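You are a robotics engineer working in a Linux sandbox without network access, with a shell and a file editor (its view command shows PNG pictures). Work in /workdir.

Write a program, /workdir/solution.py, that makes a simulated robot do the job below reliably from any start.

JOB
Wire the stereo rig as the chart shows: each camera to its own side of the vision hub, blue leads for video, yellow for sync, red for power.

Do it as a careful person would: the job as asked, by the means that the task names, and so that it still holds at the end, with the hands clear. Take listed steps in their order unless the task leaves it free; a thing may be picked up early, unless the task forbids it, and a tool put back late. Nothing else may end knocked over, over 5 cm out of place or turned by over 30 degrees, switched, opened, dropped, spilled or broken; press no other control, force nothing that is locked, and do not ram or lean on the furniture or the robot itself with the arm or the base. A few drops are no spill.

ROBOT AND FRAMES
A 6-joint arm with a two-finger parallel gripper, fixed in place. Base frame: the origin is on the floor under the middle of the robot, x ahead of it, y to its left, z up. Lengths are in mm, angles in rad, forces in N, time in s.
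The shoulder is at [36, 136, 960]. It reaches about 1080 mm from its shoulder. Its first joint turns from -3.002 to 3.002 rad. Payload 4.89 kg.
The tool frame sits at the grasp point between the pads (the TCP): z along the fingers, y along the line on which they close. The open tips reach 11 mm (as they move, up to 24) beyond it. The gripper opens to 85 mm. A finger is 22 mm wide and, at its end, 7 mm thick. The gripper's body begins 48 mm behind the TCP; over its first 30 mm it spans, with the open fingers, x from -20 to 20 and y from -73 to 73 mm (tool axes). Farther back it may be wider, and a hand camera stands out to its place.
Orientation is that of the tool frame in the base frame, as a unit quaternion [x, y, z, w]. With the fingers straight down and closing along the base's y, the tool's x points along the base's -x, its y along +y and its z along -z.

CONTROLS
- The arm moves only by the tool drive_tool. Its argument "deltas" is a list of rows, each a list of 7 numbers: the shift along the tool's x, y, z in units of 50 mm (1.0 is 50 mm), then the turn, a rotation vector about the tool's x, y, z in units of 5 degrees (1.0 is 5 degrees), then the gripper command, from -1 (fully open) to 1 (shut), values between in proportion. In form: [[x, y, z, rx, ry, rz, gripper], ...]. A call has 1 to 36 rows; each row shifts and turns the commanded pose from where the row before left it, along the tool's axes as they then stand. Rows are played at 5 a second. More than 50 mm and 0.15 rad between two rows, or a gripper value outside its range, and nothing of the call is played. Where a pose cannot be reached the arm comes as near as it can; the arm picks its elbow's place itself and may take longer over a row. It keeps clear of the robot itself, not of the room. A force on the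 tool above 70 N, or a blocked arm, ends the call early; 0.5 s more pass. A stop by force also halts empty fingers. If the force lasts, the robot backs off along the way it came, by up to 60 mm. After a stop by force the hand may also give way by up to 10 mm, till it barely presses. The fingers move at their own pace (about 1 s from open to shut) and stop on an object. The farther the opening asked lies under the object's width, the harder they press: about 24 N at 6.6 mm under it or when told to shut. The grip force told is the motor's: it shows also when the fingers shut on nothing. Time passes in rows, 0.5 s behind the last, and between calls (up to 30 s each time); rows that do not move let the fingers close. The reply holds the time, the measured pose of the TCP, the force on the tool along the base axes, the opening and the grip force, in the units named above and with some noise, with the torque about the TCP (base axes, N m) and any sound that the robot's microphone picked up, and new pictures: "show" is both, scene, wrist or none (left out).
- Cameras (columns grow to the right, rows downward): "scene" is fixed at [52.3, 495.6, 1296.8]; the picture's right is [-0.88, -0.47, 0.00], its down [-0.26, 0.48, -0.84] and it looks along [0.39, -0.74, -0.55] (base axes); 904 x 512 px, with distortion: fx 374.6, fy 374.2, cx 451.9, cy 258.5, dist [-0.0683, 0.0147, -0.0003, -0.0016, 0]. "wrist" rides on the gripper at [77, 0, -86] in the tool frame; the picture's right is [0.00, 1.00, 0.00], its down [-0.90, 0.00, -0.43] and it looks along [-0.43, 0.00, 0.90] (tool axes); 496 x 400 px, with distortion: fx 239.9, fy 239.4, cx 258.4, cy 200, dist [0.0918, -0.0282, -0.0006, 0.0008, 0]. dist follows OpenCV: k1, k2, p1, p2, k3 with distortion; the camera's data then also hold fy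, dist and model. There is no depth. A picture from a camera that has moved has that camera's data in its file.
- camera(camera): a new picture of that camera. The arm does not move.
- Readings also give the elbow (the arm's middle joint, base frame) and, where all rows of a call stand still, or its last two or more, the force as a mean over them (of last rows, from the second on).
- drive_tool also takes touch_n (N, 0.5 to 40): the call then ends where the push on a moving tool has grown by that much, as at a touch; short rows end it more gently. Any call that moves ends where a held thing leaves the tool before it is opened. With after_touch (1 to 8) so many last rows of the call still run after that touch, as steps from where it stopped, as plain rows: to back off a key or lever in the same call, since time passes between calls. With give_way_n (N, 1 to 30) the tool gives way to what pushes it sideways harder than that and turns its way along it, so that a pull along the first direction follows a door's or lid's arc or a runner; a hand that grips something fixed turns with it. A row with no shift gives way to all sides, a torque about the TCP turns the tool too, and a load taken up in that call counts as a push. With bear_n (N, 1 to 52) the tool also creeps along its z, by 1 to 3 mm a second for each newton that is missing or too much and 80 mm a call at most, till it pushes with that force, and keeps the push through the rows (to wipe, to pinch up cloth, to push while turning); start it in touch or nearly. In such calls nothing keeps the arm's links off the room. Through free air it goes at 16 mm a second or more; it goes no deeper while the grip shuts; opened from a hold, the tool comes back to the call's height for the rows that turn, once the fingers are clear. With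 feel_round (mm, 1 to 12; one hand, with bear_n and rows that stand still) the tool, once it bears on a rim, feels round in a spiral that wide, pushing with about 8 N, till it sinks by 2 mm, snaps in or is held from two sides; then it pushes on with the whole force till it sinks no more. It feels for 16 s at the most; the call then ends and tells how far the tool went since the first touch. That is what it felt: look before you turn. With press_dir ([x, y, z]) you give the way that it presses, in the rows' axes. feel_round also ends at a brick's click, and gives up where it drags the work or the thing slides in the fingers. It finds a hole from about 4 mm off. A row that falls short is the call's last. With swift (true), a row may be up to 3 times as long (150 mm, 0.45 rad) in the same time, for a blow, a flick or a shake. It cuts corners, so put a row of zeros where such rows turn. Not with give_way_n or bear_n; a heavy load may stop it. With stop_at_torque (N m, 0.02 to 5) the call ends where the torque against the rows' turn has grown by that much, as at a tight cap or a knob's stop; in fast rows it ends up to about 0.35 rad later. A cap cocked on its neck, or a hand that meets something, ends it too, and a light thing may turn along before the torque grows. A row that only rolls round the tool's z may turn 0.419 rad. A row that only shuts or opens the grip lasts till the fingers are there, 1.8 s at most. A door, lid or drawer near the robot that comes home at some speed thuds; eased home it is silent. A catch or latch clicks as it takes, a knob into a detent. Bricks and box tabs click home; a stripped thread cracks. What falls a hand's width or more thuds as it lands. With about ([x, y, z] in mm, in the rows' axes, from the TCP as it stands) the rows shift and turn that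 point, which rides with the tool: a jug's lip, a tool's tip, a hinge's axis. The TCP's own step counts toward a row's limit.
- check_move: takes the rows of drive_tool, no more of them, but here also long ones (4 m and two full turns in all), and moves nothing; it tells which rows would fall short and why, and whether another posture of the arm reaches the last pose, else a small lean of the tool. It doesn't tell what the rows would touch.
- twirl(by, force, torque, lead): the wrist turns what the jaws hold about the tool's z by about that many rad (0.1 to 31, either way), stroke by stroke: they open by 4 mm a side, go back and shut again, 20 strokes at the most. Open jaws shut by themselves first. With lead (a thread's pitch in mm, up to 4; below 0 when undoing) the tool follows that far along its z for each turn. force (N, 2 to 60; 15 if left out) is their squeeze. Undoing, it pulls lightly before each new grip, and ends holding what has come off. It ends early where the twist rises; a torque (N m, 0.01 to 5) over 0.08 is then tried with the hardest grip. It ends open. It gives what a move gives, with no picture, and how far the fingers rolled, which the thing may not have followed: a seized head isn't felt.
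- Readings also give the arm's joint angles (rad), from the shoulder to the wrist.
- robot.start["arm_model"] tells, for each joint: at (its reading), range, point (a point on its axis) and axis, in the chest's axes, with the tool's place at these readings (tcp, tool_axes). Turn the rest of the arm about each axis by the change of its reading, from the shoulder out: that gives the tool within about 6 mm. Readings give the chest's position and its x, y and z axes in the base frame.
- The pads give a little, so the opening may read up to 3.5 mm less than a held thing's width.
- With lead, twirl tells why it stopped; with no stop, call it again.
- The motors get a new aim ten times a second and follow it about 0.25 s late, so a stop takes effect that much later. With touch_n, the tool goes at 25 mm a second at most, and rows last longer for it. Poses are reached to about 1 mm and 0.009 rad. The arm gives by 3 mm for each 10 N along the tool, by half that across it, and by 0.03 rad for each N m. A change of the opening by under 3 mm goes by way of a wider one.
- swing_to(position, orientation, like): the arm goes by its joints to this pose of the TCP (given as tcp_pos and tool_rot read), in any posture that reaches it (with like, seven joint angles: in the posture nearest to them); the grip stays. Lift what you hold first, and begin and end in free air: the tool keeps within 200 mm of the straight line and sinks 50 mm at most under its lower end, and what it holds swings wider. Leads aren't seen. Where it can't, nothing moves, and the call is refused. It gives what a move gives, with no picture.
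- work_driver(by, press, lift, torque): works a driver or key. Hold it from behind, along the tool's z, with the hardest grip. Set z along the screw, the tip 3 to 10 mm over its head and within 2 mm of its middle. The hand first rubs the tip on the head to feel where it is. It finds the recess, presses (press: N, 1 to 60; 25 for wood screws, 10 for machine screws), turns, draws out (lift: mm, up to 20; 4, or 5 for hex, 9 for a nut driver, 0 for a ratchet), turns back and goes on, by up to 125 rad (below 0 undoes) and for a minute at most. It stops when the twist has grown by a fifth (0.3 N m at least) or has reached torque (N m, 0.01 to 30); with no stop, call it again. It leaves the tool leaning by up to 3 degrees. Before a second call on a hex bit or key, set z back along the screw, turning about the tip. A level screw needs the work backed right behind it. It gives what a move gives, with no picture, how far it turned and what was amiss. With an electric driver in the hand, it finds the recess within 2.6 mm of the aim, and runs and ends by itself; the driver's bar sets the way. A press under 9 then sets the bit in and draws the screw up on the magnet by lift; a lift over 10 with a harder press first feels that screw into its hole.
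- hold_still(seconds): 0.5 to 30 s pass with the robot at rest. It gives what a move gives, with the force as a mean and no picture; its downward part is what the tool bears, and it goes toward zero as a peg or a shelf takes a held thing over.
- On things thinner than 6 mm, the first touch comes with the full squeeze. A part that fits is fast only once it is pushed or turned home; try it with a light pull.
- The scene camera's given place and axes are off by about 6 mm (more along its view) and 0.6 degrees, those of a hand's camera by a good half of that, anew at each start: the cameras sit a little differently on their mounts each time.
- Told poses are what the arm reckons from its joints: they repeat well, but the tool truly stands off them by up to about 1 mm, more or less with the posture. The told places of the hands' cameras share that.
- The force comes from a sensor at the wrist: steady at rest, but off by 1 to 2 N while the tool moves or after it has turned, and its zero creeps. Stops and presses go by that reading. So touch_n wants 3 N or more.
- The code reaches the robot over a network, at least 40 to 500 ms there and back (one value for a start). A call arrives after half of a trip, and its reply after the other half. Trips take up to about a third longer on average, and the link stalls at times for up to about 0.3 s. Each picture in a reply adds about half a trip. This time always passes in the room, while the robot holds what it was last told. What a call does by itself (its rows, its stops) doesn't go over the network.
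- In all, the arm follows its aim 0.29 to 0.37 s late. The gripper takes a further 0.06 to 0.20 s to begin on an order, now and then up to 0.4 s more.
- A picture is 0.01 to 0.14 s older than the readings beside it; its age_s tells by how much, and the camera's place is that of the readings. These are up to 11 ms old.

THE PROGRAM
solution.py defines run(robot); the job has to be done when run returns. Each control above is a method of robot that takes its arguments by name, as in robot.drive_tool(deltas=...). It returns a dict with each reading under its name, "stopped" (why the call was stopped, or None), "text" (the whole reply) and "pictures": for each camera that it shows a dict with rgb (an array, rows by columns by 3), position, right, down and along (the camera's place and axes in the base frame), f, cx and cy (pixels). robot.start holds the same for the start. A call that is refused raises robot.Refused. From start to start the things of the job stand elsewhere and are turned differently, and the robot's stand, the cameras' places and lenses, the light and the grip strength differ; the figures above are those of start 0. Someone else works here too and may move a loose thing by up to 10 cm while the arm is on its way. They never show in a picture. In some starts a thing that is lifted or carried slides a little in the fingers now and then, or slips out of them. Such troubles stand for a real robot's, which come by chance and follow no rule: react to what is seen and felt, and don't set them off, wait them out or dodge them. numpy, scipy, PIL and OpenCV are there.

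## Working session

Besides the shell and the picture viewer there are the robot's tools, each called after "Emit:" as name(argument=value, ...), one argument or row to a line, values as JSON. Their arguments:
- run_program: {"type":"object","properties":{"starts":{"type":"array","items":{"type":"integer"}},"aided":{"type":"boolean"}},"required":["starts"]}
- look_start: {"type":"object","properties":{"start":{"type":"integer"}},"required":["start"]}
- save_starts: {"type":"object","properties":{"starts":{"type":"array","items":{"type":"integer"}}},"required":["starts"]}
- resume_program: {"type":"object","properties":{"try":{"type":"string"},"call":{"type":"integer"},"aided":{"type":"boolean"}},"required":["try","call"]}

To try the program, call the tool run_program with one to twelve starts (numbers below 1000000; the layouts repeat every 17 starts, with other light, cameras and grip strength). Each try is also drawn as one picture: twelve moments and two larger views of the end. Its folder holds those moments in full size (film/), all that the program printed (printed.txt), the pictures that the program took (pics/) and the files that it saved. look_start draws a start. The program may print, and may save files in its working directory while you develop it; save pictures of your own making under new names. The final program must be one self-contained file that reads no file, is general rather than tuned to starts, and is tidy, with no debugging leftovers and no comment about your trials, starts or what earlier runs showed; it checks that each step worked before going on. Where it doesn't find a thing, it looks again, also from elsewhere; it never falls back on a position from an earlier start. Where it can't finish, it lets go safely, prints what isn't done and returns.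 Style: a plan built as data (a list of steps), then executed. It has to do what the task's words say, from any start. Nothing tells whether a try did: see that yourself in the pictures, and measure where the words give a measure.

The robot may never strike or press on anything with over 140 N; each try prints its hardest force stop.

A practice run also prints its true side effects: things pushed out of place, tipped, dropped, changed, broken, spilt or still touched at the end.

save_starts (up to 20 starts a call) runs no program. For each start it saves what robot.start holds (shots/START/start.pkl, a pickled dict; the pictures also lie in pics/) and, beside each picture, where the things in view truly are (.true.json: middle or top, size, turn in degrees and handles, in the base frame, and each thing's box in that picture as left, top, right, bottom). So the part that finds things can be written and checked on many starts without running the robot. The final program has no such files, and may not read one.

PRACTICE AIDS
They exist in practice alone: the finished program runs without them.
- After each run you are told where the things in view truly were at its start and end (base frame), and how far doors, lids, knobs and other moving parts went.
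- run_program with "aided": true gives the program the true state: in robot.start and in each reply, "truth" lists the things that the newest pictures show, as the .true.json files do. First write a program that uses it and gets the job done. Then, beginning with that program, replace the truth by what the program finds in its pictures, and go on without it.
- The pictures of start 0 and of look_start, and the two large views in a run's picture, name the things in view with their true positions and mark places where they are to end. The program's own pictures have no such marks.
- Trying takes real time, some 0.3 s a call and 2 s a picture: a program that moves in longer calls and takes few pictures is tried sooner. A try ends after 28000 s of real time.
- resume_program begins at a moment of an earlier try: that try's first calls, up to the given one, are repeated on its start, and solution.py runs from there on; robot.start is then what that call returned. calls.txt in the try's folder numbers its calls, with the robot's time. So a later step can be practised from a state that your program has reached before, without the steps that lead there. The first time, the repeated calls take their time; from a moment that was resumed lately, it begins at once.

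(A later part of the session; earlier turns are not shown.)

```bash
cd /workdir && cat src/d_map.py src/e_arm.py
```

```text
# ---------------------------------------------------------------- plugs and leads in the pictures

def outline_distance(view, parts, pixels):
    """Signed distance, in pixels, to the outline of convex parts."""
    distances = []
    for part in parts:
        corners = view.project(part)
        hull = corners[cv2.convexHull(corners.astype(np.float32), returnPoints=False).ravel()]
        edges = np.roll(hull, -1, axis=0) - hull
        normals = np.c_[edges[:, 1], -edges[:, 0]] / np.maximum(length(edges), 1e-9)[:, None]
        distances.append((pixels @ normals.T - (hull * normals).sum(axis=1)).max(axis=1))
    return np.min(distances, axis=0)


def fit_plug(plug, views, spread, rounds=(1.6, 0.6)):
    """Fit a plug's outline to the pictures. Gives the plug and the share of its outline that is off.

    spread tells how far it may shift and turn along its own axes; a zero holds that value fixed.
    """
    spread = np.array(spread, float)
    free = spread > 0
    change, off = np.zeros(6), 1.0
    for blur in rounds:
        evidence = []
        for view in views:
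            parts = plug.moved(change).parts()
            corners = view.project(np.vstack(parts))
            low = np.maximum(corners.min(axis=0) - 8, 0).astype(int)
            high = np.minimum(corners.max(axis=0) + 9, view.size).astype(int)
            if (high <= low).any():
                continue
            pixels = np.mgrid[low[0]:high[0], low[1]:high[1]].reshape(2, -1).T
            keep = np.abs(outline_distance(view, parts[:1], pixels)) < 1.5 + 3 * blur
            pixels = pixels[keep & (view.hidden[pixels[:, 1], pixels[:, 0]] < 0.5)]
            own = view.soft[plug.colour][pixels[:, 1], pixels[:, 0]]
            others = sum(view.soft[colour][pixels[:, 1], pixels[:, 0]] for colour in COLOURS) - own
            evidence.append((view, pixels[others < 0.3], own[others < 0.3]))
        if sum(len(own) for _, _, own in evidence) < 40:
            return plug, 1.0

        def misfit(values):
            change[free] = values
            parts = plug.moved(change).parts()
            return np.concatenate([values / spread[free]] + [
                0.5 - 0.5 * np.tanh(outline_distance(view, parts, pixels) / blur) - own
                for view, pixels, own in evidence])

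        best = least_squares(misfit, change[free], x_scale=spread[free], loss="soft_l1", f_scale=0.5,
                             max_nfev=20, ftol=1e-4).x
        off = float(np.mean(np.abs(misfit(best)[free.sum():]) > 0.7))
    return plug.moved(change), off


def spot_plugs(view, colour, level, zone):
    """Rough poses of the plugs that lie on the bench in this picture, with scores up to 1."""
    own = view.soft[colour] * (1 - view.hidden)
    thickness = cv2.distanceTransform((own > 0.5).astype(np.uint8), cv2.DIST_L2, 5)
    rows, columns = np.nonzero((thickness > 2.5) & (thickness >= ndimage.maximum_filter(thickness, 3) - 0.5))
    if not len(rows):
        return []
    spots = view.on_level(np.c_[columns, rows], level + RADIUS)
    scale = (spots - view.position) @ view.axes[:, 2] / view.focal[0]
    spots = spots[(thickness[rows, columns] * scale > 5.5) & zone(spots)]
    spots = spots[np.unique(np.round(spots / 1.5), axis=0, return_index=True)[1]][:4000]
    if not len(spots):
        return []
    body = [(x, y, 0) for x in (-12, -6, 0, 6, 12) for y in (-5, 0, 5)]
    cord = [(x, 0, 0) for x in (-20, -23, -26, -29, -32)]
    around = [(x, y, 0) for x in (-10, 0, 10) for y in (-14, 14)] + [(-25, y, 0) for y in (-8, 8)]
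    ahead = [(x, y, 0) for x in (23, 27) for y in (-3, 0, 3)]
    yaws = np.radians(np.arange(0, 360, 5))
    scores = np.array([sum(weight * view.sampler(spots[:, None] + np.array(samples) @ frame(yaw).T)(own).mean(axis=1)
                           for samples, weight in ((body, 0.7), (cord, 0.3), (around, -0.3), (ahead, -0.2)))
                       for yaw in yaws])
    found = []
    for index in np.argsort(-scores.max(axis=0)):
        score, yaw = scores[:, index].max(), yaws[scores[:, index].argmax()]
        taken = any((np.abs((spots[index] - plug.middle) @ plug.axes)[:2] < (28, 12)).all() for plug, _ in found)
        if score > 0.6 and not taken:
            found.append((Plug(colour, spots[index] + heading(yaw) * BODY / 2, frame(yaw)), score))
    return found[:7]


@dataclass(eq=False)
class Lead:
    """Two plugs, loose or seated, and the cable's course from the first to the second."""
    colour: str
    ends: list
    course: np.ndarray
    side: str = None

    def mate(self, plug):
        return self.ends[1] if plug is self.ends[0] else self.ends[0]

    def course_from(self, plug):
        return self.course if plug is self.ends[0] else self.course[::-1]


class Rig:
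    """The three boxes with their sockets, and the bench in front of them."""

    def __init__(self, boxes):
        self.boxes = boxes
        self.hub = boxes[0]
        self.sockets = [Socket(box, *entry) for box in boxes for entry in box.layout]

    @property
    def level(self):
        return self.hub.origin[2] - SOCKET_HEIGHT

    def local(self, points):
        """(into the boxes, to the left, above the bench) from the hub's middle."""
        return (points - self.hub.origin) @ self.hub.axes + SOCKET_HEIGHT * UP

    def place(self, local):
        return self.hub.origin + (np.asarray(local, float) - SOCKET_HEIGHT * UP) @ self.hub.axes.T

    def in_front(self, points):
        local = self.local(points)
        return (local[..., 0] > -430) & (local[..., 0] < np.where(np.abs(local[..., 1]) < 310, 55, 150)) \
            & (np.abs(local[..., 1]) < 660)

    def pair(self, side, colour):
        """The hub's socket and the camera's socket that one lead joins."""
        return [socket for socket in self.sockets if (socket.side, socket.colour) == (side, colour)]

    def seated(self):
        return [socket.seated_plug() for socket in self.sockets if socket.filled]

    def mask(self, view):
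        """Hide the boxes and the seated plugs, whose colours are not those of loose leads."""
        view.hide([box.corners() for box in self.boxes], 0)
        view.hide([plug.parts()[0] for plug in self.seated()], 2)
        return view

    def clearance(self, points):
        """The distance from each point to the nearest box or seated plug."""
        distances = [box.distance(points) for box in self.boxes]
        for plug in self.seated():
            local = (points - plug.front) @ plug.axes
            local[..., 0] -= np.clip(local[..., 0], -BODY - BOOT - 10, 0)
            distances.append(length(local) - RADIUS)
        return np.min(distances, axis=0)


class Survey:
    """What lies on the bench, from a few pictures taken from above."""
    CELL = 2.0

    def __init__(self, rig, views):
        self.rig = rig
        ahead, left = np.meshgrid(np.arange(-430, 150, self.CELL), np.arange(-660, 660, self.CELL), indexing="ij")
        self.cells = rig.place(np.dstack([ahead, left, np.full(ahead.shape, 3.0)]))
        self.zone = rig.in_front(self.cells)
        self.slant = np.full(ahead.shape, np.inf)                # of the best look at each cell
        self.best = {colour: np.zeros(ahead.shape, np.float32) for colour in COLOURS}
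        self.any = {colour: np.zeros(ahead.shape, np.float32) for colour in COLOURS}
        self.plugs, self.free = [], {}
        sighted = sorted((entry for view in views for entry in self.sight_plugs(view)), key=lambda entry: entry[0])
        for _, plug in sighted:
            room = 4 - sum(other.colour == plug.colour for other in self.plugs + rig.seated())
            if room > 0 and not any(other.colour == plug.colour and length(other.middle - plug.middle) < 13
                                    for other in self.plugs):
                self.plugs.append(plug)
        for view in views:
            self.add(view)
        self.leads = [lead for colour in COLOURS for lead in self.trace(colour)]

    def sight_plugs(self, view):
        for colour in COLOURS:
            for rough, score in spot_plugs(view, colour, self.rig.level, self.rig.in_front):
                plug, off = fit_plug(rough, [view], [6, 6, 0, 0, 0, 0.3], rounds=(0.8,))
                covered = view.sampler(plug.parts()[0][None])(view.hidden, 1.0).mean()
                if off < 0.22 and covered < 0.4:
                    yield off + covered - 0.3 * score + length(plug.middle - view.position) / 3000, plug

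    def add(self, view):
        """Enter the cables that a picture shows; the plugs' bodies are left out."""
        read = view.sampler(self.cells)
        seen = self.zone & (read(view.hidden, 1.0) < 0.5)
        sight = self.cells - view.position
        slant = length(sight[..., :2]) / -sight[..., 2] - sight[..., 2] / 400
        better = seen & (slant <= self.slant)
        self.slant[better] = slant[better]
        for colour in COLOURS:
            bodies = view.outline([plug.parts()[0] for plug in self.plugs if plug.colour == colour], 2)
            self.any[colour] = np.maximum(self.any[colour], read(view.soft[colour]) * seen)
            self.best[colour][better] = read(view.soft[colour] * (1 - bodies))[better]

    def cell_of(self, point):
        index = np.round((self.rig.local(point)[..., :2] - (-430, -660)) / self.CELL).astype(int)
        return tuple(np.moveaxis(np.clip(index, 0, np.array(self.zone.shape) - 1), -1, 0))

    def trace(self, colour):
        """Pair up the plugs of one colour by following the cables between them."""
        ends = [plug for plug in self.plugs if plug.colour == colour]
        for side in SIDES:
            filled = [socket for socket in self.rig.pair(side, colour) if socket.filled]
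            if len(filled) == 1:
                ends.append(filled[0].seated_plug())
        if len(ends) < 2:
            return []
        own = np.clip(self.any[colour] / 0.5, 0, 1)
        covered = np.isinf(self.slant) | ndimage.binary_dilation(
            sum(self.any[other] for other in COLOURS if other != colour) > 0.3)
        toll = 1 + (1 - own) * np.where(covered, 2.0, 12.0)
        near = own > 0.5
        for end in ends:
            near[self.cell_of(end.tail)] = True
        near = ndimage.distance_transform_edt(~near) * self.CELL < 40
        node = np.full(near.shape, -1)
        node[near] = np.arange(near.sum())
        links = []
        for step in ((0, 1), (1, 0), (1, 1), (1, -1)):
            beside, toll_beside = (np.roll(grid, step, (0, 1)) for grid in (node, toll))
            both = near & (beside >= 0)
            both[[0, -1]] = both[:, [0, -1]] = False
            links.append(((toll + toll_beside)[both] * np.hypot(*step) * self.CELL / 2, node[both], beside[both]))
        weights, starts, stops = (np.concatenate(column) for column in zip(*links))
        tails = [node[self.cell_of(end.tail)] for end in ends]
        totals, previous = dijkstra(sparse.csr_matrix((weights, (starts, stops)), shape=(near.sum(),) * 2),
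                                    directed=False, indices=tails, return_predecessors=True)
        points, options = self.cells[near], {}
        for i in range(len(ends)):
            for j in range(i):
                if np.isinf(totals[i, tails[j]]) or (ends[i].socket and ends[j].socket):
                    continue
                nodes = [tails[j]]
                while nodes[-1] != tails[i]:
                    nodes.append(previous[i, nodes[-1]])
                course = ndimage.gaussian_filter1d(points[nodes], 2.0, axis=0, mode="nearest")
                gaps = totals[i, tails[j]] - length(np.diff(points[nodes], axis=0)).sum()
                doubt = gaps + 4 * max(0.0, abs(length(np.diff(course, axis=0)).sum() - CABLE) - 25)
                if doubt < 700:
                    options[i, j] = 700 - doubt, Lead(colour, [ends[j], ends[i]], course)
        choices = [[pair] for pair in options] + [[a, b] for a in options for b in options if len({*a, *b}) == 4]
        chosen = max(choices, key=lambda pairs: sum(options[pair][0] for pair in pairs), default=[])
        return [options[pair][1] for pair in chosen]

    def clutter(self, near, reach, but=None):
        """Points that cables and plugs take up around a place, and which of them are on cables of which colour."""
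        row, column = self.cell_of(near)
        span = int(reach / self.CELL)
        window = np.s_[max(row - span, 0):row + span + 1, max(column - span, 0):column + span + 1]
        groups = {colour: self.cells[window][self.best[colour][window] > 0.45] for colour in COLOURS}
        groups["plugs"] = np.vstack([np.zeros((0, 3))] + [
            plug.footprint() for plug in self.plugs
            if plug is not but and length(plug.middle - near) < reach + 30])
        return groups

    def free_around(self, lead):
        """For each cell, the distance to anything that is not part of this lead."""
        if lead not in self.free:
            own = np.zeros(self.zone.shape, bool)
            own[self.cell_of(np.vstack([lead.course] + [plug.footprint() for plug in lead.ends]))] = True
            own = ndimage.binary_dilation(own, iterations=4)
            taken = np.any([(self.best[colour] > 0.45) & ~(own & (colour == lead.colour)) for colour in COLOURS], 0)
            for plug in self.plugs:
                if plug not in lead.ends:
                    taken[self.cell_of(plug.footprint())] = True
            self.free[lead] = ndimage.distance_transform_edt(~taken) * self.CELL
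        return self.free[lead]


def bench_edge(rig, views):
    """Where the bench top ends towards the robot, in the rig's frame."""
    ahead, left = np.meshgrid(np.arange(-60.0, -430, -2), np.arange(-400.0, 400, 8), indexing="ij")
    points = rig.place(np.dstack([ahead, left, 0 * ahead]))
    bare = np.zeros(ahead.shape, bool)
    for view in views:
        read = view.sampler(points)
        seen, warmth = read(view.hidden, 1.0) < 0.5, read(view.chroma["yellow"])
        bare |= seen & (warmth > 0.5 * np.median(warmth[:40][seen[:40]]))
    ends = np.nonzero(bare.mean(axis=1) < 0.3)[0]
    return float(ahead[ends[0] if len(ends) else -1, 0])


# ---------------------------------------------------------------- the arm

class Arm:
    """Moves the tool along poses in the base frame and takes the hand camera's pictures."""
    OPEN = 85.0

    def __init__(self, robot):
        self.robot = robot
        self.reading = robot.start
        self.aim = self.pose                     # the pose last commanded
        self.gap = self.OPEN                     # the opening last commanded
        self.heard = ""
        self.mount, self.tint = np.zeros(6), np.ones(3)
        eye = View(robot.start["pictures"]["wrist"])
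        self.eye = (eye.position - self.aim[0]) @ self.aim[1], self.aim[1].T @ eye.axes
        model = robot.start["arm_model"]
        points, axes = np.array(model["point"]), np.array(model["axis"])
        self.pivot = np.array(robot.start["chest position"]) + points[0]
        self.span = length(points[3] - points[1] - axes[1] * ((points[3] - points[1]) @ axes[1]))
        self.span += length(points[4] - points[3])
        self.sideways = (points[5] - points[0]) @ axes[1]
        self.wrist = abs((points[6] - points[5]) @ axes[5])
        self.hand = (np.array(model["tcp"]) - points[5]) @ axes[6]

    @property
    def pose(self):
        return (np.array(self.reading["tcp_pos"], float),
                Rotation.from_quat(self.reading["tool_rot"]).as_matrix())

    @property
    def force(self):
        return np.array(self.reading["contact_force"], float)

    def reaches(self, position, axes, spare=12.0):
        """Whether the arm reaches this pose, elbow up and with the last joint inside its range."""
        centre = position - self.hand * axes[:, 2] - self.pivot
        radius = length(centre[:2])
        if radius < 290:
            return False
        hinge = heading(bearing(centre) - np.arcsin(self.sideways / radius) + np.pi / 2)
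        link = np.cross(axes[:, 2], hinge)
        link /= length(link)
        stretch = length(centre - self.wrist * link - self.sideways * hinge)
        return stretch < self.span - spare and -axes[:, 0] @ link > np.cos(2.85)

    def drive(self, rows, **options):
        """Play rows of (shift in mm, turn in rad) in the tool's axes. Gives why it stopped, or None."""
        grip = float(np.clip(1 - 2 * self.gap / self.OPEN, -1, 1))
        deltas = [[*map(float, row[:3] / 50), *map(float, np.degrees(row[3:]) / 5), grip] for row in rows]
        self.reading = self.robot.drive_tool(deltas=deltas, **options)
        self.heard += f" {self.reading.get('heard', '')}"
        position, axes = self.aim
        for row in rows:
            position, axes = position + axes @ row[:3], axes @ turn(row[3:])
        stopped = self.reading["stopped"]
        self.aim = self.pose if stopped or "bear_n" in options else (position, axes)
        return stopped

    def move(self, *poses, speed=220.0, rest=0, **options):
        """Go through the poses on straight lines, then stand for so many rows. Gives why it stopped."""
        rows = []
        position, axes = self.aim
        for goal, goal_axes in poses:
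            twist = Rotation.from_matrix(axes.T @ goal_axes).as_rotvec()
            count = int(max(length(goal - position) / (speed / 5), length(twist) / 0.145)) + 1
            rows += [np.r_[(goal - position) @ axes @ turn(twist * i / count), twist] / count for i in range(count)]
            position, axes = goal, goal_axes
        rows += [np.zeros(6)] * rest
        while len(rows) > 36:
            stopped = self.drive(rows[:30], **{key: value for key, value in options.items() if key != "show"})
            if stopped:
                return stopped
            rows = rows[30:]
        return self.drive(rows, **options)

    def travel(self, *poses, **options):
        """A move through free air, which has to arrive."""
        stopped = self.move(*poses, **options)
        (position, axes), (aimed, aimed_axes) = self.pose, self.aim
        twist = Rotation.from_matrix(aimed_axes.T @ axes).as_rotvec()
        if stopped or length(position - aimed) > 6 or length(twist) > 0.06:
            self.aim = position, axes
            raise Trouble(f"the arm did not arrive ({stopped})")
        trust = 0.3 if length(position - aimed) < 1.5 and length(twist) < 0.015 else 0.9
        self.aim = aimed + trust * (position - aimed), aimed_axes @ turn(trust * twist)

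    def shift(self, vector, **options):
        return self.move((self.aim[0] + vector, self.aim[1]), **options)

    def grip(self, gap):
        """Set the opening and give the one that was reached."""
        self.gap = gap
        self.drive([np.zeros(6)])
        return self.reading["finger_gap"]

    def route(self, position, axes, height):
        """Poses that lead to a pose by way of at least this height, turning the way the wrist can."""
        start, start_axes = self.aim
        lifted = np.r_[start[:2], max(start[2], height)]
        above = np.r_[position[:2], max(position[2], height)]
        poses = [(lifted, start_axes)] if lifted[2] > start[2] + 1 else []
        ahead = bearing((lifted + above) / 2 - self.pivot) - 0.17
        first, last = (wrap(bearing(a[:, 1]) - np.pi / 2 - ahead) for a in (start_axes, axes))
        if abs(last - first) > 2.0:
            poses.append(((lifted + above) / 2, tool_axes(ahead + (first + last) / 2, 0.2)))
        if above[2] > position[2] + 1:
            poses.append((above, axes))
        return poses + [(position, axes)]

    def look(self, *poses, rest=1, **options):
        """Travel through the poses and take a picture with the hand camera."""
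        self.travel(*poses, rest=rest, show="wrist", **options)
        view = View(self.reading["pictures"]["wrist"], self.mount, self.tint)
        position, axes = self.pose
        view.hide([position + part @ axes.T for part in gripper_parts(self.reading["finger_gap"])], 1)
        view.hidden[int(0.91 * view.size[1]):] = 1
        return view

    def aimed_at(self, target, axes, distance, below=0.0):
        """The pose that shows the target at this distance, this angle below the picture's middle."""
        sight = self.eye[1] @ [0, np.sin(below), np.cos(below)]
        return target - axes @ (self.eye[0] + distance * sight), axes
```

```bash
cd /workdir && cat src/f_plan.py
```

```text
# ---------------------------------------------------------------- where to take hold

TILTS = np.radians([12, 19, 26])
SKIM = 1.1                      # finger tips over the bench


@dataclass
class Grasp:
    position: np.ndarray
    axes: np.ndarray
    gap: float

    def backed_off(self, distance):
        return self.position - distance * self.axes[:, 2], self.axes


def holding(plug, tilt, grip, gap):
    """The grasp with the pads' middle so far behind the plug's front, as deep as the bench allows."""
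    pitch = np.arcsin(plug.axes[2, 0])
    axes = tool_axes(plug.yaw, tilt + pitch)
    tip = plug.behind(grip) + UP * (SKIM - RADIUS + 11 * abs(np.sin(tilt + pitch)))
    return Grasp(tip - finger_tip(WIDTH[plug.colour]) * axes[:, 2], axes, gap)


def offering(held, socket, distance):
    """The tool's pose that has the held plug in line with the socket, its front so far from the panel."""
    axes = socket.box.axes @ held.axes.T
    return socket.mouth - distance * socket.box.axes[:, 0] - axes @ held.front, axes


def arc_lengths(course):
    return np.r_[0, np.cumsum(length(np.diff(course, axis=0)))]


def trailing(course, plug, shifts):
    """Middles and yaws of a plug after the start of the course that leads to it went by each shift."""
    arcs = arc_lengths(course)
    if arcs[-1] < 50:
        return plug.middle + shifts, np.full(len(shifts), plug.yaw)
    flat = np.array([1.0, 1.0, 0.0])
    anchor = course[np.searchsorted(arcs, 35)]       # the stretch next to the fingers is stiff
    leash = max(0.92 * (arcs[-1] - 35) + BOOT + BODY / 2, length((plug.middle - anchor) * flat))
    middles = np.tile(plug.middle, (len(shifts), 1))
    for part in np.linspace(0, 1, 13)[1:]:
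        lines = (middles - anchor - part * shifts) * flat
        middles -= lines * np.maximum(0, 1 - leash / length(lines))[:, None]
    kept = np.exp(-length(middles - plug.middle) / 25)[:, None]
    pointing = kept * plug.axes[:, 0] + (1 - kept) * lines / length(lines)[:, None]
    return middles, np.arctan2(pointing[:, 1], pointing[:, 0])


class Planner:
    """Chooses grasps and small rearrangements for one survey of the bench."""

    def __init__(self, arm, survey, edge):
        self.arm, self.survey, self.rig, self.edge = arm, survey, survey.rig, edge

    def fits(self, grasp):
        """Whether the hand gets to this grasp without meeting a box or a seated plug."""
        points = hand_points(grasp.gap) @ grasp.axes.T
        poses = [grasp.backed_off(distance) for distance in (0, 20, 45, 75)]
        return (all(self.arm.reaches(*pose) for pose in poses)
                and self.rig.clearance(np.vstack([position + points for position, _ in poses])).min() > 2.0)

    def plug_grasp(self, plug, socket=None, tolerated=1):
        """A grasp of the plug that touches nothing else and also serves at the socket, or None."""
        clutter = self.survey.clutter(plug.middle, 50, but=plug)
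        local = {name: (points - plug.front) @ frame(plug.yaw) for name, points in clutter.items()}
        own = local[plug.colour]
        local[plug.colour] = own[np.abs(own[:, 1]) > np.where(own[:, 0] < -BODY - 3, 7.0, 10.5)]
        x, y, _ = np.vstack(list(local.values())).T
        for tilt in TILTS:
            for spare, grip in ((12, 17), (7, 17), (7, 20), (7, 15)):
                grasp = holding(plug, tilt, grip, WIDTH[plug.colour] + spare)
                in_the_way = (np.abs(x + grip) < 12) & (np.abs(y) < grasp.gap / 2 + 8.5)
                if in_the_way.sum() > tolerated or not self.fits(grasp):
                    continue
                if socket is None or self.arm.reaches(*offering(plug.seen_from(grasp.position, grasp.axes),
                                                                socket, -5.0)):
                    return grasp
        return None

    def cable_grasp(self, colour, point, direction):
        """A pinch of the cable at this point that touches nothing else, or None."""
        for name, points in self.survey.clutter(point, 40).items():
            x, y, _ = np.abs((points - point) @ frame(direction)).T
            if ((x < 14) & (y < 19) & ((y > 9) | (name != colour))).sum() > 1:
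                return None
        for tilt in np.radians([0, 12, -12, 22]):
            for yaw in sorted(direction + np.radians([0, 180, 15, -15, 195, 165]),
                              key=lambda angle: abs(np.sin(angle - direction)) - 0.1 * np.cos(angle - bearing(point))):
                axes = tool_axes(yaw, tilt)
                tip = np.r_[point[:2], self.rig.level + 0.3 + 11 * abs(np.sin(tilt))]
                grasp = Grasp(tip - finger_tip(10.0) * axes[:, 2], axes, 18.0)
                if self.fits(grasp):
                    return grasp
        return None

    def roominess(self, lead, middles, yaws):
        """How easy a plug of this lead would be to grip at each pose: above zero it should work."""
        plug = Plug(lead.colour, np.array([BODY / 2, 0, 0]), np.eye(3))
        grasp = holding(plug, TILTS[0], 17, 24.0)
        frames = Rotation.from_euler("z", yaws[:, None]).as_matrix()

        def placed(points):
            return middles[:, None] + np.einsum("nij,kj->nki", frames, np.array(points, float))

        hand = grasp.position + hand_points(grasp.gap, (0.5,)) @ grasp.axes.T
        hand = hand[hand[:, 2] < 90]
        hand = hand[np.unique(np.round(hand / 12), axis=0, return_index=True)[1]]
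        to_boxes = self.rig.clearance(placed(np.vstack([hand, [30, 0, 0]]))).min(axis=1) - 8
        pads = placed([(x, y, 0) for x in (-12, -2, 8) for y in (-16, -6, 6, 16)])
        to_leads = self.survey.free_around(lead)[self.survey.cell_of(pads)].min(axis=1) - 7
        to_edge = self.rig.local(middles)[:, 0] - self.edge - 25
        wrists = placed([grasp.position - self.arm.hand * grasp.axes[:, 2]])[:, 0] - self.arm.pivot
        to_limit = self.arm.span + self.arm.wrist - 10 - length(wrists)
        to_stop = 100 * (2.6 - np.abs(wrap(yaws - np.arctan2(wrists[:, 1], wrists[:, 0]) + 0.17)))
        return np.min([0.7 * to_boxes, to_leads, to_edge, to_limit, to_stop, np.full(len(yaws), 20)], axis=0)

    def socket_for(self, lead, plug):
        """The end nearer the hub's middle goes into the hub, the other into the camera."""
        hub, camera = self.rig.pair(lead.side, lead.colour)
        mate = lead.mate(plug)
        if mate.socket:
            return camera if mate.socket is hub else hub
        return camera if (plug.middle - mate.middle) @ (camera.mouth - hub.mouth) > 0 else hub

    def overlaid(self, lead, plug):
        """How much other loose leads weigh on the cable, most where it is near this plug."""
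        course, load = lead.course_from(plug), 0.0
        for other in self.survey.leads:
            if other.colour == lead.colour:
                continue
            labels, count = ndimage.label(length(course[:, None] - other.course).min(axis=1) < 2.0)
            for label in range(1, count + 1):
                cells = self.survey.cell_of(course[labels == label])
                if (self.survey.best[other.colour][cells] - self.survey.best[lead.colour][cells]).mean() > 0.1:
                    load += 1.1 - np.argmax(labels == label) / len(course)
        return load

    def openings(self, lead):
        """The plugs of this lead that can be plugged in at once, as (cost, plug, socket, grasp), best first."""
        found = []
        for plug in lead.ends:
            socket = None if plug.socket else self.socket_for(lead, plug)
            grasp = socket and self.plug_grasp(plug, socket)
            if not grasp:
                continue
            cost, mate = 100 * self.overlaid(lead, plug), lead.mate(plug)
            if not mate.socket:
                course = lead.course_from(plug)
                pull = (socket.seated_plug().behind(85) - plug.behind(73)) * [1, 1, 0]
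                room = self.roominess(lead, *trailing(course, mate, pull[None]))[0]
                cost += 30 * (room < 0) - np.clip(room, -10, 10) + 8 * (socket.box is not self.rig.hub)
            found.append((cost, plug, socket, grasp))
        return sorted(found, key=lambda entry: entry[0])

    def urgency(self, lead):
        """Low for the lead to do next: those near the boxes would be covered by finished ones."""
        local = self.rig.local(lead.course)
        distance = -np.average(local[:, 0], weights=np.where(np.abs(local[:, 1]) < 280, 1.0, 0.1))
        openings = self.openings(lead)
        begun = any(plug.socket for plug in lead.ends)
        return distance - 500 * begun + (openings[0][0] if openings else 70 if distance < 70 else 250)

    def freeing(self, lead, shunned):
        """A grasp on the lead and a shift of it that should leave a blocked plug in the clear, or None."""
        shifts = np.array([distance * heading(self.rig.hub.yaw + angle) for distance in (35, 60, 90, 125, 165)
                           for angle in np.radians(np.arange(0, 360, 22.5))])
        arcs = arc_lengths(lead.course)
        options = []
        for index in np.searchsorted(arcs, np.arange(22, arcs[-1] - 21, 12)):
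            point = lead.course[index]
            stretches = list(zip(lead.ends, (lead.course[index::-1], lead.course[index:])))
            if any(plug.socket and arc_lengths(course)[-1] < 130 for plug, course in stretches):
                continue
            grasp = self.cable_grasp(lead.colour, point, bearing(lead.course[index + 4] - lead.course[index - 4]))
            if grasp is None:
                continue
            allowed = self.rig.local(point + shifts)[:, 0] > self.edge + 30
            merit = -0.03 * length(shifts) - 15 * sum(length(point - spot) < 20 for spot in shunned)
            rooms = []
            for plug, course in stretches:
                leash = arc_lengths(course)[-1]
                if plug.socket:
                    allowed &= length(point + shifts - plug.tail) < max(0.85 * leash, length(point - plug.tail))
                    continue
                middles, yaws = trailing(course, plug, shifts)
                slack = np.maximum(0, length(point - plug.middle) - length(point + shifts - middles))
                rooms.append(self.roominess(lead, middles, yaws) - 0.03 * leash - 20 * slack / leash)
            merit += np.max(rooms, axis=0) + 0.5 * np.min(rooms, axis=0)
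            options += [(value, point, grasp, shift) for value, shift in zip(merit[allowed], shifts[allowed])]
        for _, point, grasp, shift in sorted(options, key=lambda entry: -entry[0])[:150]:
            if all(self.fits(Grasp(grasp.position + part * shift, grasp.axes, grasp.gap))
                   for part in np.linspace(1, 0, int(length(shift) / 15), endpoint=False)):
                return point, grasp, shift
        return None

    def resting_place(self, lead, plug):
        """A clear pose on the bench to put a held plug down at, within reach of its cable."""
        mate = lead.mate(plug)
        middles = self.rig.place([(x, y, RADIUS) for x in range(-220, -70, 10) for y in range(-460, 461, 10)])
        lines = middles - mate.behind(110 if mate.socket else BODY)
        yaws = np.arctan2(lines[:, 1], lines[:, 0])
        merit = self.roominess(lead, middles, yaws) - 0.08 * length(middles - plug.middle)
        best = np.argmax(merit - np.maximum(0, length(middles - mate.tail) - 0.88 * CABLE))
        return Plug(plug.colour, middles[best] + heading(yaws[best]) * BODY / 2, frame(yaws[best]))
```

```bash
cd /workdir && cat src/g_work.py dev/wrap.py dev/resume.py dev/x2.py
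```

```text
# ---------------------------------------------------------------- the work

class Wirer:
    """The steps of the job. Each checks its own result and raises Trouble if that is wrong."""
    # (box, yaw, tilt, angle below the picture's middle, distance): varied, so the camera's mounting shows too
    SOCKET_LOOKS = ((1, 0, 15, 22, 175), (1, -40, 25, 8, 220), (0, -40, 15, 15, 230), (0, 0, 0, 24, 190),
                    (0, 0, 55, 0, 175), (0, 40, 15, 15, 230), (2, 40, 25, 8, 220), (2, 0, 15, 22, 175))
    # the camera's place in the rig's frame, and the tool's tilt
    STATIONS = (((-225, 225, 340), 7), ((-225, -225, 340), 7))
    MORE_STATIONS = (((-235, 400, 330), 12), ((-235, 0, 280), 10), ((-235, -400, 330), 12))

    def __init__(self, robot):
        self.robot = robot
        self.arm = Arm(robot)
        self.rig = None
        self.edge = None                # the bench's near edge, in the rig's frame
        self.views = []                 # of the bench since anything on it was last moved
        self.planner = None
        self.shunned = []               # spots where a pinch failed

    @property
    def safe_height(self):
        return (self.rig.level if self.rig else BENCH_HEIGHT) + 122

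    def look_from(self, pose, **options):
        return self.arm.look(*self.arm.route(*pose, self.safe_height), **options)

    # ---- finding things

    def find_rig(self):
        height = BENCH_HEIGHT + SOCKET_HEIGHT
        guess, score = match_hub(View(self.robot.start["pictures"]["scene"]), height)
        ahead = bearing(self.arm.pose[0])
        guesses = [guess] * (score > 0.4) + [Box("hub", 800 * heading(ahead + angle) + height * UP, ahead + angle)
                                             for angle in (0.0, -0.6, -1.2, 0.6, 1.2)]
        for _ in range(12):
            if not guesses:
                break
            guess = guesses.pop(0)
            pose = self.arm.aimed_at(guess.origin, tool_axes(guess.yaw, np.radians(30)), 330)
            view = self.look_from(pose, rest=2)
            hub, score = match_hub(view, height)
            if score < 0.55:
                continue
            cameras = [match_box(view, name, height, hub.at(offset), 100,
                                 lambda _: hub.yaw + np.radians(np.arange(-30, 31, 2)))
                       for name, offset in CAMERA_OFFSET.items()]
            if all(score > 0.6 for _, score in cameras):
                self.rig, self.views = Rig([hub] + [box for box, _ in cameras]), [view]
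                return
            guesses.insert(0, Box("hub", hub.origin - 25 * heading(hub.yaw), hub.yaw))
        raise Trouble("the hub and the two cameras were not found")

    def measure_sockets(self):
        arm, rig, sightings = self.arm, self.rig, []

        def take_in(view):
            seen = [(socket, square_pixel(view, socket)) for socket in rig.sockets]
            seen = [entry for entry in seen if entry[1] is not None]
            if seen:
                sightings.append((view, [socket for socket, _ in seen], np.array([pixel for _, pixel in seen])))
            if not sightings:
                return np.inf
            arm.mount, misfit = adjust_rig(rig.boxes, sightings)
            return misfit

        error = take_in(self.views.pop())
        for farther in (0, 30):
            for index, yaw, tilt, below, distance in self.SOCKET_LOOKS[::-1 if farther else 1]:
                box = rig.boxes[index]
                axes = tool_axes(box.yaw + np.radians(yaw), np.radians(tilt))
                pose = arm.aimed_at(box.origin, axes, distance + farther, np.radians(below))
                if arm.reaches(*pose):
                    error = take_in(arm.look(pose, rest=2))
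            looks = [sum(any(socket.box is box for socket in seen) for _, seen, _ in sightings) for box in rig.boxes]
            if error < 0.4 and min(looks) >= 2 and len(sightings) >= 7:
                return
        raise Trouble("the sockets could not be measured")

    def photograph(self, stations):
        """Add pictures of the bench, beginning with the nearer end."""
        self.arm.gap = self.arm.OPEN
        on_left = self.rig.local(self.arm.aim[0])[1] > 0
        for place, tilt in stations[::1 if on_left else -1]:
            for nearer in range(0, 200, 20):
                axes = tool_axes(self.rig.hub.yaw, np.radians(tilt + nearer / 10))
                position = self.rig.place(np.array(place) - [nearer, 0, 0]) - axes @ self.arm.eye[0]
                if self.arm.reaches(position, axes):
                    self.views.append(self.rig.mask(self.look_from((position, axes))))
                    break

    def take_stock(self):
        """Work out from the pictures so far what lies where, and which lead serves which side."""
        if self.edge is None:
            self.edge = bench_edge(self.rig, self.views)
        survey = Survey(self.rig, self.views)
        for colour in COLOURS:
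            sides = [side for side in SIDES if not any(socket.filled for socket in self.rig.pair(side, colour))]
            leads = sorted((lead for lead in survey.leads if lead.colour == colour),
                           key=lambda lead: -self.rig.local(lead.course)[:, 1].mean())
            loose = []
            for lead in leads:
                lead.side = next((plug.socket.side for plug in lead.ends if plug.socket), None)
                loose += [lead] * (lead.side is None)
            if len(loose) == 1 and self.rig.local(loose[0].course)[:, 1].mean() < 0:
                sides = sides[-1:]
            for lead, side in zip(loose, sides):
                lead.side = side
        self.planner = Planner(self.arm, survey, self.edge)

    def leads(self, wanted):
        """The leads for these (side, colour) links as they lie now; looks from more places if one is missing."""
        def found():
            return {(lead.side, lead.colour): lead for lead in self.planner.survey.leads}

        if not self.views:
            self.photograph(self.STATIONS)
            self.take_stock()
        if not set(wanted) <= set(found()) and len(self.views) < 5:
            self.photograph(self.MORE_STATIONS)
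            self.take_stock()
        return found()

    def next_link(self, links):
        """Which of these (side, colour) links to make now."""
        leads = self.leads(links)
        return min(links, key=lambda link: self.planner.urgency(leads[link]) if link in leads else np.inf)

    def close_look(self, grasp):
        """A picture along the way the fingers will go, which is added to the survey."""
        position, axes = grasp.backed_off(95)
        spots = [position - ahead * axes[:, 0] for ahead in (77, 55, 30, 0)]
        position = next((spot for spot in spots if self.arm.reaches(spot, axes, 4.0)), spots[-1])
        self.arm.gap = grasp.gap
        view = self.rig.mask(self.look_from((position, axes), rest=2))
        self.views.append(view)
        self.take_stock()
        return view

    # ---- handling

    def come_down(self, grasp, beyond=0.0):
        arm = self.arm
        arm.move(grasp.backed_off(-beyond), speed=18.0, touch_n=5.0)
        if (grasp.position - arm.pose[0]) @ grasp.axes[:, 2] > 2.2:
            raise Trouble("a finger came down on something")

    def pick(self, plug, socket, grasp):
        """Grip the plug. Gives its pose in the tool frame."""
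        arm = self.arm
        above = self.close_look(grasp)
        plug = min((other for other in self.planner.survey.plugs if other.colour == plug.colour),
                   key=lambda other: length(other.middle - plug.middle), default=plug)
        if fit_plug(plug, [above], [3, 3, 0, 0, 0, 0.1])[1] > 0.2:
            self.views = []
            raise Trouble("the plug is no longer where it was seen")
        grasp = self.planner.plug_grasp(plug, socket)
        if grasp is None:
            raise Trouble("seen from close by, the plug is not clear")
        self.views = []
        arm.gap = grasp.gap
        behind = self.rig.mask(arm.look(grasp.backed_off(95), grasp.backed_off(22), rest=2))
        fitted, off = fit_plug(plug, [above, behind], [3, 3, 2, 0, 0.05, 0.1])
        if off > 0.15 or length((fitted.middle - plug.middle)[:2]) > 6:
            raise Trouble("the plug is no longer where it was seen")
        if fitted.middle[2] < self.rig.level + RADIUS + 1.2:
            fitted = Plug(plug.colour, np.r_[fitted.front[:2], self.rig.level + RADIUS], frame(fitted.yaw))
        held = plug.seen_from(grasp.position, grasp.axes)
        axes = frame(fitted.yaw, np.arcsin(fitted.axes[2, 0])) @ held.axes.T
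        self.come_down(Grasp(fitted.front - axes @ held.front, axes, grasp.gap))
        if abs(arm.grip(0.0) - WIDTH[plug.colour]) > 1.6:
            raise Trouble("the fingers did not close on the plug alone")
        held.front = fitted.seen_from(*arm.pose).front * [1, 0, 1]
        return held

    def still_holding(self, held):
        return abs(self.arm.reading["finger_gap"] - WIDTH[held.colour]) < 3.0

    def look_at_held(self, held, *poses):
        """Travel, then see whether the plug has slid. Gives its pose in the tool frame."""
        view = self.arm.look(*poses, speed=150.0, rest=1)
        if not self.still_holding(held):
            raise Trouble("the plug slipped out")
        return held

    def carry(self, held, socket):
        position, axes = offering(held, socket, 36.0)
        return self.look_at_held(held, *self.arm.route(position, axes, position[2] + 26))

    def insert(self, held, socket):
        """Push the plug in. Gives whether it clicked home."""
        arm, pin, inward = self.arm, PIN[held.colour], socket.box.axes[:, 0]

        def distance():
            return (socket.mouth - held.carried_by(*arm.pose).front) @ inward

        def clicked():
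            return "snap" in arm.heard or "click" in arm.heard

        arm.travel(offering(held, socket, pin + 4.0), speed=50.0)
        arm.heard = ""
        arm.move(offering(held, socket, pin - 4.0), speed=9.0, touch_n=6.0)
        if distance() > pin - 2.2:
            arm.drive([np.zeros(6)] * 3, bear_n=12.0, feel_round=4.0, about=held.front.tolist(),
                      press_dir=held.axes[:, 0].tolist())
        if distance() > pin - 2.2:
            return clicked()
        free_air = arm.force @ inward
        for beyond in (3.5, 5.0, 6.5, 8.0):
            lag = (arm.aim[0] - arm.pose[0]) @ inward
            arm.shift(inward * max(distance() + beyond - lag, 1.0), speed=12.0, touch_n=22.0)
            if free_air - arm.force @ inward > (12.0 if clicked() else 22.0):
                break
        return clicked()

    def let_go(self):
        """Open a little and draw the fingers out, up to a safe height."""
        arm = self.arm
        if arm.gap == 0:
            arm.grip(max(arm.reading["finger_gap"] + 7.5, 16.0))
        arm.aim = arm.pose
        position, axes = arm.aim
        if position[2] < self.safe_height - 1:
            out = position - 25 * axes[:, 2]
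            arm.travel((out, axes), (np.r_[out[:2], max(out[2], self.safe_height)], axes), speed=150.0)

    def put_down(self, held, lead, plug):
        place = self.planner.resting_place(lead, plug)
        axes = place.axes @ held.axes.T
        position = place.front - axes @ held.front
        self.arm.travel(*self.arm.route(position + 10 * UP, axes, position[2] + 60), speed=150.0)
        self.arm.move((position, axes), speed=15.0, touch_n=4.0)

    def plug_in(self, lead, plug, socket, grasp):
        held = self.carry(self.pick(plug, socket, grasp), socket)
        for _ in range(3):
            if self.insert(held, socket):
                socket.filled = True
                return
            self.arm.shift(-18 * socket.box.axes[:, 0], speed=20.0, touch_n=30.0)
            held = self.look_at_held(held, offering(held, socket, 36.0))
        self.put_down(held, lead, plug)
        raise Trouble(f"the plug did not click into {socket}")

    def free(self, lead):
        """Pinch the cable and draw it aside, so that a plug comes clear."""
        arm = self.arm
        move = self.planner.freeing(lead, self.shunned)
        if move is None:
            raise Trouble("there is no room to take hold of the lead")
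        point, grasp, shift = move
        self.shunned.append(point)
        self.close_look(grasp)
        cable = self.planner.survey.clutter(point, 14)[lead.colour]
        cable = cable[length(cable - point) < 12]
        if len(cable) < 8:
            self.views = []
            raise Trouble("the cable is no longer where it was seen")
        self.views = []
        across = grasp.axes[:, 1]
        grasp.position = grasp.position + across * np.median((cable - point) @ across)
        arm.travel(grasp.backed_off(95), grasp.backed_off(20))
        self.come_down(grasp, beyond=0.3)
        if not 1.0 < arm.grip(0.0) < 6.5:
            raise Trouble("the fingers did not close on the cable alone")
        position, axes = arm.aim
        arm.move((position + 18 * UP, axes), (position + shift + 18 * UP, axes), (position + shift + 5 * UP, axes),
                 touch_n=8.0)

    def connect(self, side, colour):
        """Plug one lead into the hub and into its camera."""
        sockets = self.rig.pair(side, colour)
        setback = "it took too many moves"
        for _ in range(7):
            lead = self.leads([(side, colour)]).get((side, colour))
            if lead is None:
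                self.views = []
                raise Trouble("its lead was not found")
            openings = self.planner.openings(lead)
            try:
                if openings:
                    self.plug_in(lead, *openings[0][1:])
                else:
                    self.free(lead)
            except Trouble as trouble:
                setback = str(trouble)
                print(f"{side} {colour} lead: {setback}")
            self.let_go()
            if all(socket.filled for socket in sockets):
                return
        raise Trouble(setback)

    def inspect(self):
        """Look at every box to see that its plugs are all in."""
        self.arm.gap = self.arm.OPEN
        for box in sorted(self.rig.boxes, key=lambda box: length(box.origin - self.arm.aim[0])):
            self.look_from(self.arm.aimed_at(box.origin, tool_axes(box.yaw, np.radians(5)), 210, 0.05), rest=2)

    def stand_clear(self):
        self.let_go()
        if self.rig:
            self.arm.travel(*self.arm.route(self.rig.place([-250, 0, 250]), tool_axes(self.rig.hub.yaw),
                                            self.safe_height))


# ---------------------------------------------------------------- the plan

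@dataclass
class Step:
    name: str
    action: str
    link: tuple = ()                # (side, colour), for the steps that connect a lead
    failures: list = field(default_factory=list)


def build_plan():
    return [Step("find the rig", "find_rig"),
            Step("measure the sockets", "measure_sockets"),
            *(Step(f"connect the {side} camera's {colour} lead", "connect", (side, colour))
              for side in SIDES for colour in COLOURS),
            Step("check the plugs", "inspect"),
            Step("stand clear", "stand_clear")]


def execute(plan, wirer):
    """Work the plan off; what is left in it afterwards is not done."""
    while plan:
        step = plan[0]
        if step.link:               # the leads may go in any order
            fewest = min(len(other.failures) for other in plan if other.link)
            choice = {other.link: other for other in plan if other.link and len(other.failures) == fewest}
            step = choice[wirer.next_link(list(choice))]
        try:
            getattr(wirer, step.action)(*step.link)
            plan.remove(step)
        except Trouble as trouble:
            step.failures.append(str(trouble))
            if not step.link or len(step.failures) > 2:
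                raise


def run(robot):
    plan, wirer = build_plan(), Wirer(robot)
    try:
        execute(plan, wirer)
        print("All six leads are plugged in.")
    except (Trouble, robot.Refused) as trouble:
        print(f"Stopped: {trouble}. Not done: " + "; ".join(step.name for step in plan))
        wirer.stand_clear()


# ---- development logging
import pickle, time, traceback
_L=[]; _EV=[]; _CALLS=[]; _W=[]
def _log(*a):
    _L.append(f"[{len(_CALLS)} {_W[0].arm.reading['t'] if _W else 0:.0f}s] "+' '.join(str(x) for x in a))
def _pl(w,p): return f"{p.colour[0]}{w.rig.local(p.middle).round().astype(int).tolist()}@{np.degrees(wrap(p.yaw-w.rig.hub.yaw)):.0f}"
def _wrap(cls,name,before=None,after=None):
    f=getattr(cls,name)
    def g(s,*a,**k):
        if before: before(s,*a,**k)
        try: r=f(s,*a,**k)
        except Trouble as t:
            if not getattr(t,'seen',0): t.seen=1; _log('  TROUBLE',name,t,'gap',s.arm.reading['finger_gap'])
            raise
        if after: after(s,r,*a,**k)
        return r
    setattr(cls,name,g)
_fit=fit_plug
def fit_plug(plug,views,spread,*a,**k):
    r=_fit(plug,views,spread,*a,**k)
    if len(views)==2 and _W: _log('  fit2',((r[0].middle-plug.middle)@plug.axes).round(1),'pitch %.1f yaw %.1f off %.2f'%(np.degrees(r[0].axes[2,0]),np.degrees(wrap(r[0].yaw-plug.yaw)),r[1]))
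    return r
_look=Arm.look
def _lk(s,*a,**k):
    v=_look(s,*a,**k); v.call=len(_CALLS)-1; return v
Arm.look=_lk
def _stock(w,r):
    sv=w.planner.survey
    _EV.append(('survey',len(_CALLS),[v.call for v in w.views],[s.filled for s in w.rig.sockets]))
    n=12-sum(s.filled for s in w.rig.sockets)
    if len(sv.plugs)!=n or len(sv.leads)<(n+1)//2: _log('  survey views',len(w.views),'plugs',len(sv.plugs),'of',n,'leads',[(l.side,l.colour) for l in sv.leads])
_wrap(Wirer,'take_stock',after=_stock)
_wrap(Wirer,'measure_sockets',after=lambda w,r:(_log('rig',w.rig.hub.origin.round(1),w.arm.mount.round(3)),_EV.append(('rig',w.arm.mount,[(b.name,b.origin,b.yaw) for b in w.rig.boxes]))))
_wrap(Wirer,'plug_in',before=lambda w,l,p,s,g:_log('PLUG',_pl(w,p),'->',s,'tilt %.0f gap %.0f'%(np.degrees(np.arccos(-g.axes[2,2])),g.gap),'mate',_pl(w,l.mate(p))))
_wrap(Wirer,'free',before=lambda w,l:_log('FREE',l.side,[_pl(w,p) for p in l.ends]))
_wrap(Planner,'freeing',after=lambda s,r,*a:r and _log('  pinch',s.rig.local(r[0]).round(),(r[2]@s.rig.hub.axes).round()))
_wrap(Wirer,'put_down',before=lambda w,*a:_log('  PUT DOWN'))
_wrap(Wirer,'pick',after=lambda w,r,*a:_EV.append(('pick',len(_CALLS)-1,r.colour,r.front,r.axes)))
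def _held(w,r,h,*a,**k):
    _EV.append(('held',len(_CALLS)-1,h.colour,h.front,h.axes))
    _log('  held change',((r.front-h.front)@h.axes).round(1),'%.1f'%np.degrees(r.axes[:,0]@h.axes[:,2]),'F',w.arm.force,'gap',w.arm.reading['finger_gap'])
_wrap(Wirer,'look_at_held',after=_held)
_I=[0]
def _ins(w,r,h,s,*a):
    o=''
    for k,kw,rd in _CALLS[_I[0]+1:]:
        p=h.carried_by(np.array(rd['tcp_pos']),Rotation.from_quat(rd['tool_rot']).as_matrix())
        o+=f" {'FEEL' if 'feel_round' in kw else ''}{((p.front-s.mouth)@s.box.axes).round(1).tolist()}{'!' if rd['stopped'] else ''}F{np.array(rd['contact_force'])@s.box.axes[:,0]:.0f}{rd.get('heard','')}"
    _log('  insert',r,o)
_wrap(Wirer,'insert',before=lambda w,*a:_I.__setitem__(0,len(_CALLS)),after=_ins)
for _n in ('connect','let_go','inspect','leads'): _wrap(Wirer,_n)
_init=Wirer.__init__
def _in(s,r): _init(s,r); _W.append(s)
Wirer.__init__=_in
class _Robot:
    def __init__(s,r): s.r=r; s.start=r.start; s.Refused=r.Refused
    def __getattr__(s,n):
        def f(**k):
            if n=='drive_tool' and k['deltas']==[[0,0,0,0,0,0,1]]: k['show']='wrist'
            r=getattr(s.r,n)(**k); _CALLS.append((n,k,r))
            if r.get('heard') and r['heard']!='snap': _log('  heard',r['heard'])
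            if r['stopped'] and 'as was asked' not in r['stopped'] and 'it sank' not in r['stopped']: _log('  stop',r['stopped'][:130])
            return r
        return f
_run=run
def run(robot):
    t=time.process_time()
    try: _run(_Robot(robot))
    except Exception: _log(traceback.format_exc()); print(traceback.format_exc()[-600:])
    _log('cpu',round(time.process_time()-t),'filled',sum(s.filled for s in _W[0].rig.sockets))
    open('log.txt','w').write('\n'.join(_L)+'\n'); pickle.dump((robot.start,_CALLS,_EV),open('log.pkl','wb'))


# ---- development: resume with the rig of an earlier try
def _restore(robot,folder,call):
    st,C,EV=pickle.load(open(folder+'/log.pkl','rb'))
    class R(_Robot): pass
    r=_Robot(robot); r.start=dict(st); w=Wirer(r)
    w.arm.reading=robot.start; w.arm.aim=w.arm.pose
    e=[e for e in EV if e[0]=='rig'][0]; _EV.append(e)
    w.arm.mount=e[1]; w.rig=Rig([Box(*b) for b in e[2]])
    for s,f in zip(w.rig.sockets,[e for e in EV if e[0]=='survey' and e[1]>=call][0][3]): s.filled=f
    return w,st
def run(robot):
    w,st=_restore(robot,_FOLDER,_CALL)
    try: _experiment(w)
    except Exception: _log(traceback.format_exc()); print(traceback.format_exc()[-600:])
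    open('log.txt','w').write('\n'.join(_L)+'\n'); pickle.dump((st,_CALLS,_EV),open('log.pkl','wb'))
_FOLDER,_CALL='/workdir/runs/009_start4',58
def pin_width(view,plug):
    across,ahead=np.meshgrid(np.arange(-12,12.1,0.5),np.arange(5,11.1,1.0))
    red,_,blue=view.sampler(plug.front+np.dstack([ahead,across,0*ahead+4])@plug.axes.T)(view.rgb).mean(axis=0).T
    warmth=(red-blue)/(red+blue+10)
    steel,bench=np.median(warmth[20:29]),np.median(np.r_[warmth[:6],warmth[-6:]])
    return 0.5*np.sum(np.clip((bench-warmth[6:-6])/max(bench-steel,1e-3),0,1))
def _see(w):
    w.views=[]
    lead=w.leads([('left','blue')])[('left','blue')]; plug=[p for p in lead.ends if not p.socket][0]
    above=w.close_look(holding(plug,0.0,17,12.0))
    plug=fit_plug(plug,[above],[3,3,0,0,0,.1])[0]; print(len(_CALLS)-1,_pl(w,plug),'pin %.1f'%pin_width(above,plug)); return plug
def _relocate(w,plug,x,y,yaw,drop,via=None):
    arm=w.arm; g=holding(plug,TILTS[0],15,24.0); arm.gap=24.0
    arm.travel(g.backed_off(80),g.backed_off(20)); w.come_down(g); print('gap',arm.grip(0.0))
    g2=holding(Plug('blue',w.rig.place([x,y,7.5+drop]),frame(np.radians(yaw))),TILTS[0],15,24.0)
    if via: g1=holding(Plug('blue',w.rig.place([*via[:2],70]),frame(np.radians(via[2]))),TILTS[0],15,24.0); arm.travel(*arm.route(g1.position,g1.axes,g.position[2]+60),speed=150.)
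    arm.travel(*arm.route(g2.position,g2.axes,g.position[2]+60),speed=150.); arm.grip(28.); w.let_go()
def _roll(w,plug,a,b):
    arm=w.arm; neck=plug.behind(BODY+13.5)+0.5*UP
    def at(roll,up):
        axes=tool_axes(plug.yaw,0,np.radians(roll)); return Grasp(neck+up*UP-(finger_tip(8.0)-2.3)*axes[:,2],axes,12.0)
    arm.travel(at(a,0).backed_off(80),at(a,0).backed_off(20))
    w.come_down(at(a,0)); print(arm.grip(0.0))
    arm.look(*[at(r,3.5).backed_off(0) for r in np.linspace(a,b,5)[1:]])
    arm.grip(12.0)
    arm.look(at(b,3.5).backed_off(0))
    arm.travel(at(b,3.5).backed_off(15),speed=30.)
    arm.travel(at(b,24.5).backed_off(20),at(0,80).backed_off(0))
def _experiment(w):
    _relocate(w,_see(w),-215,20,-100,0)
    _roll(w,_see(w),25,-42)
    _see(w)
```

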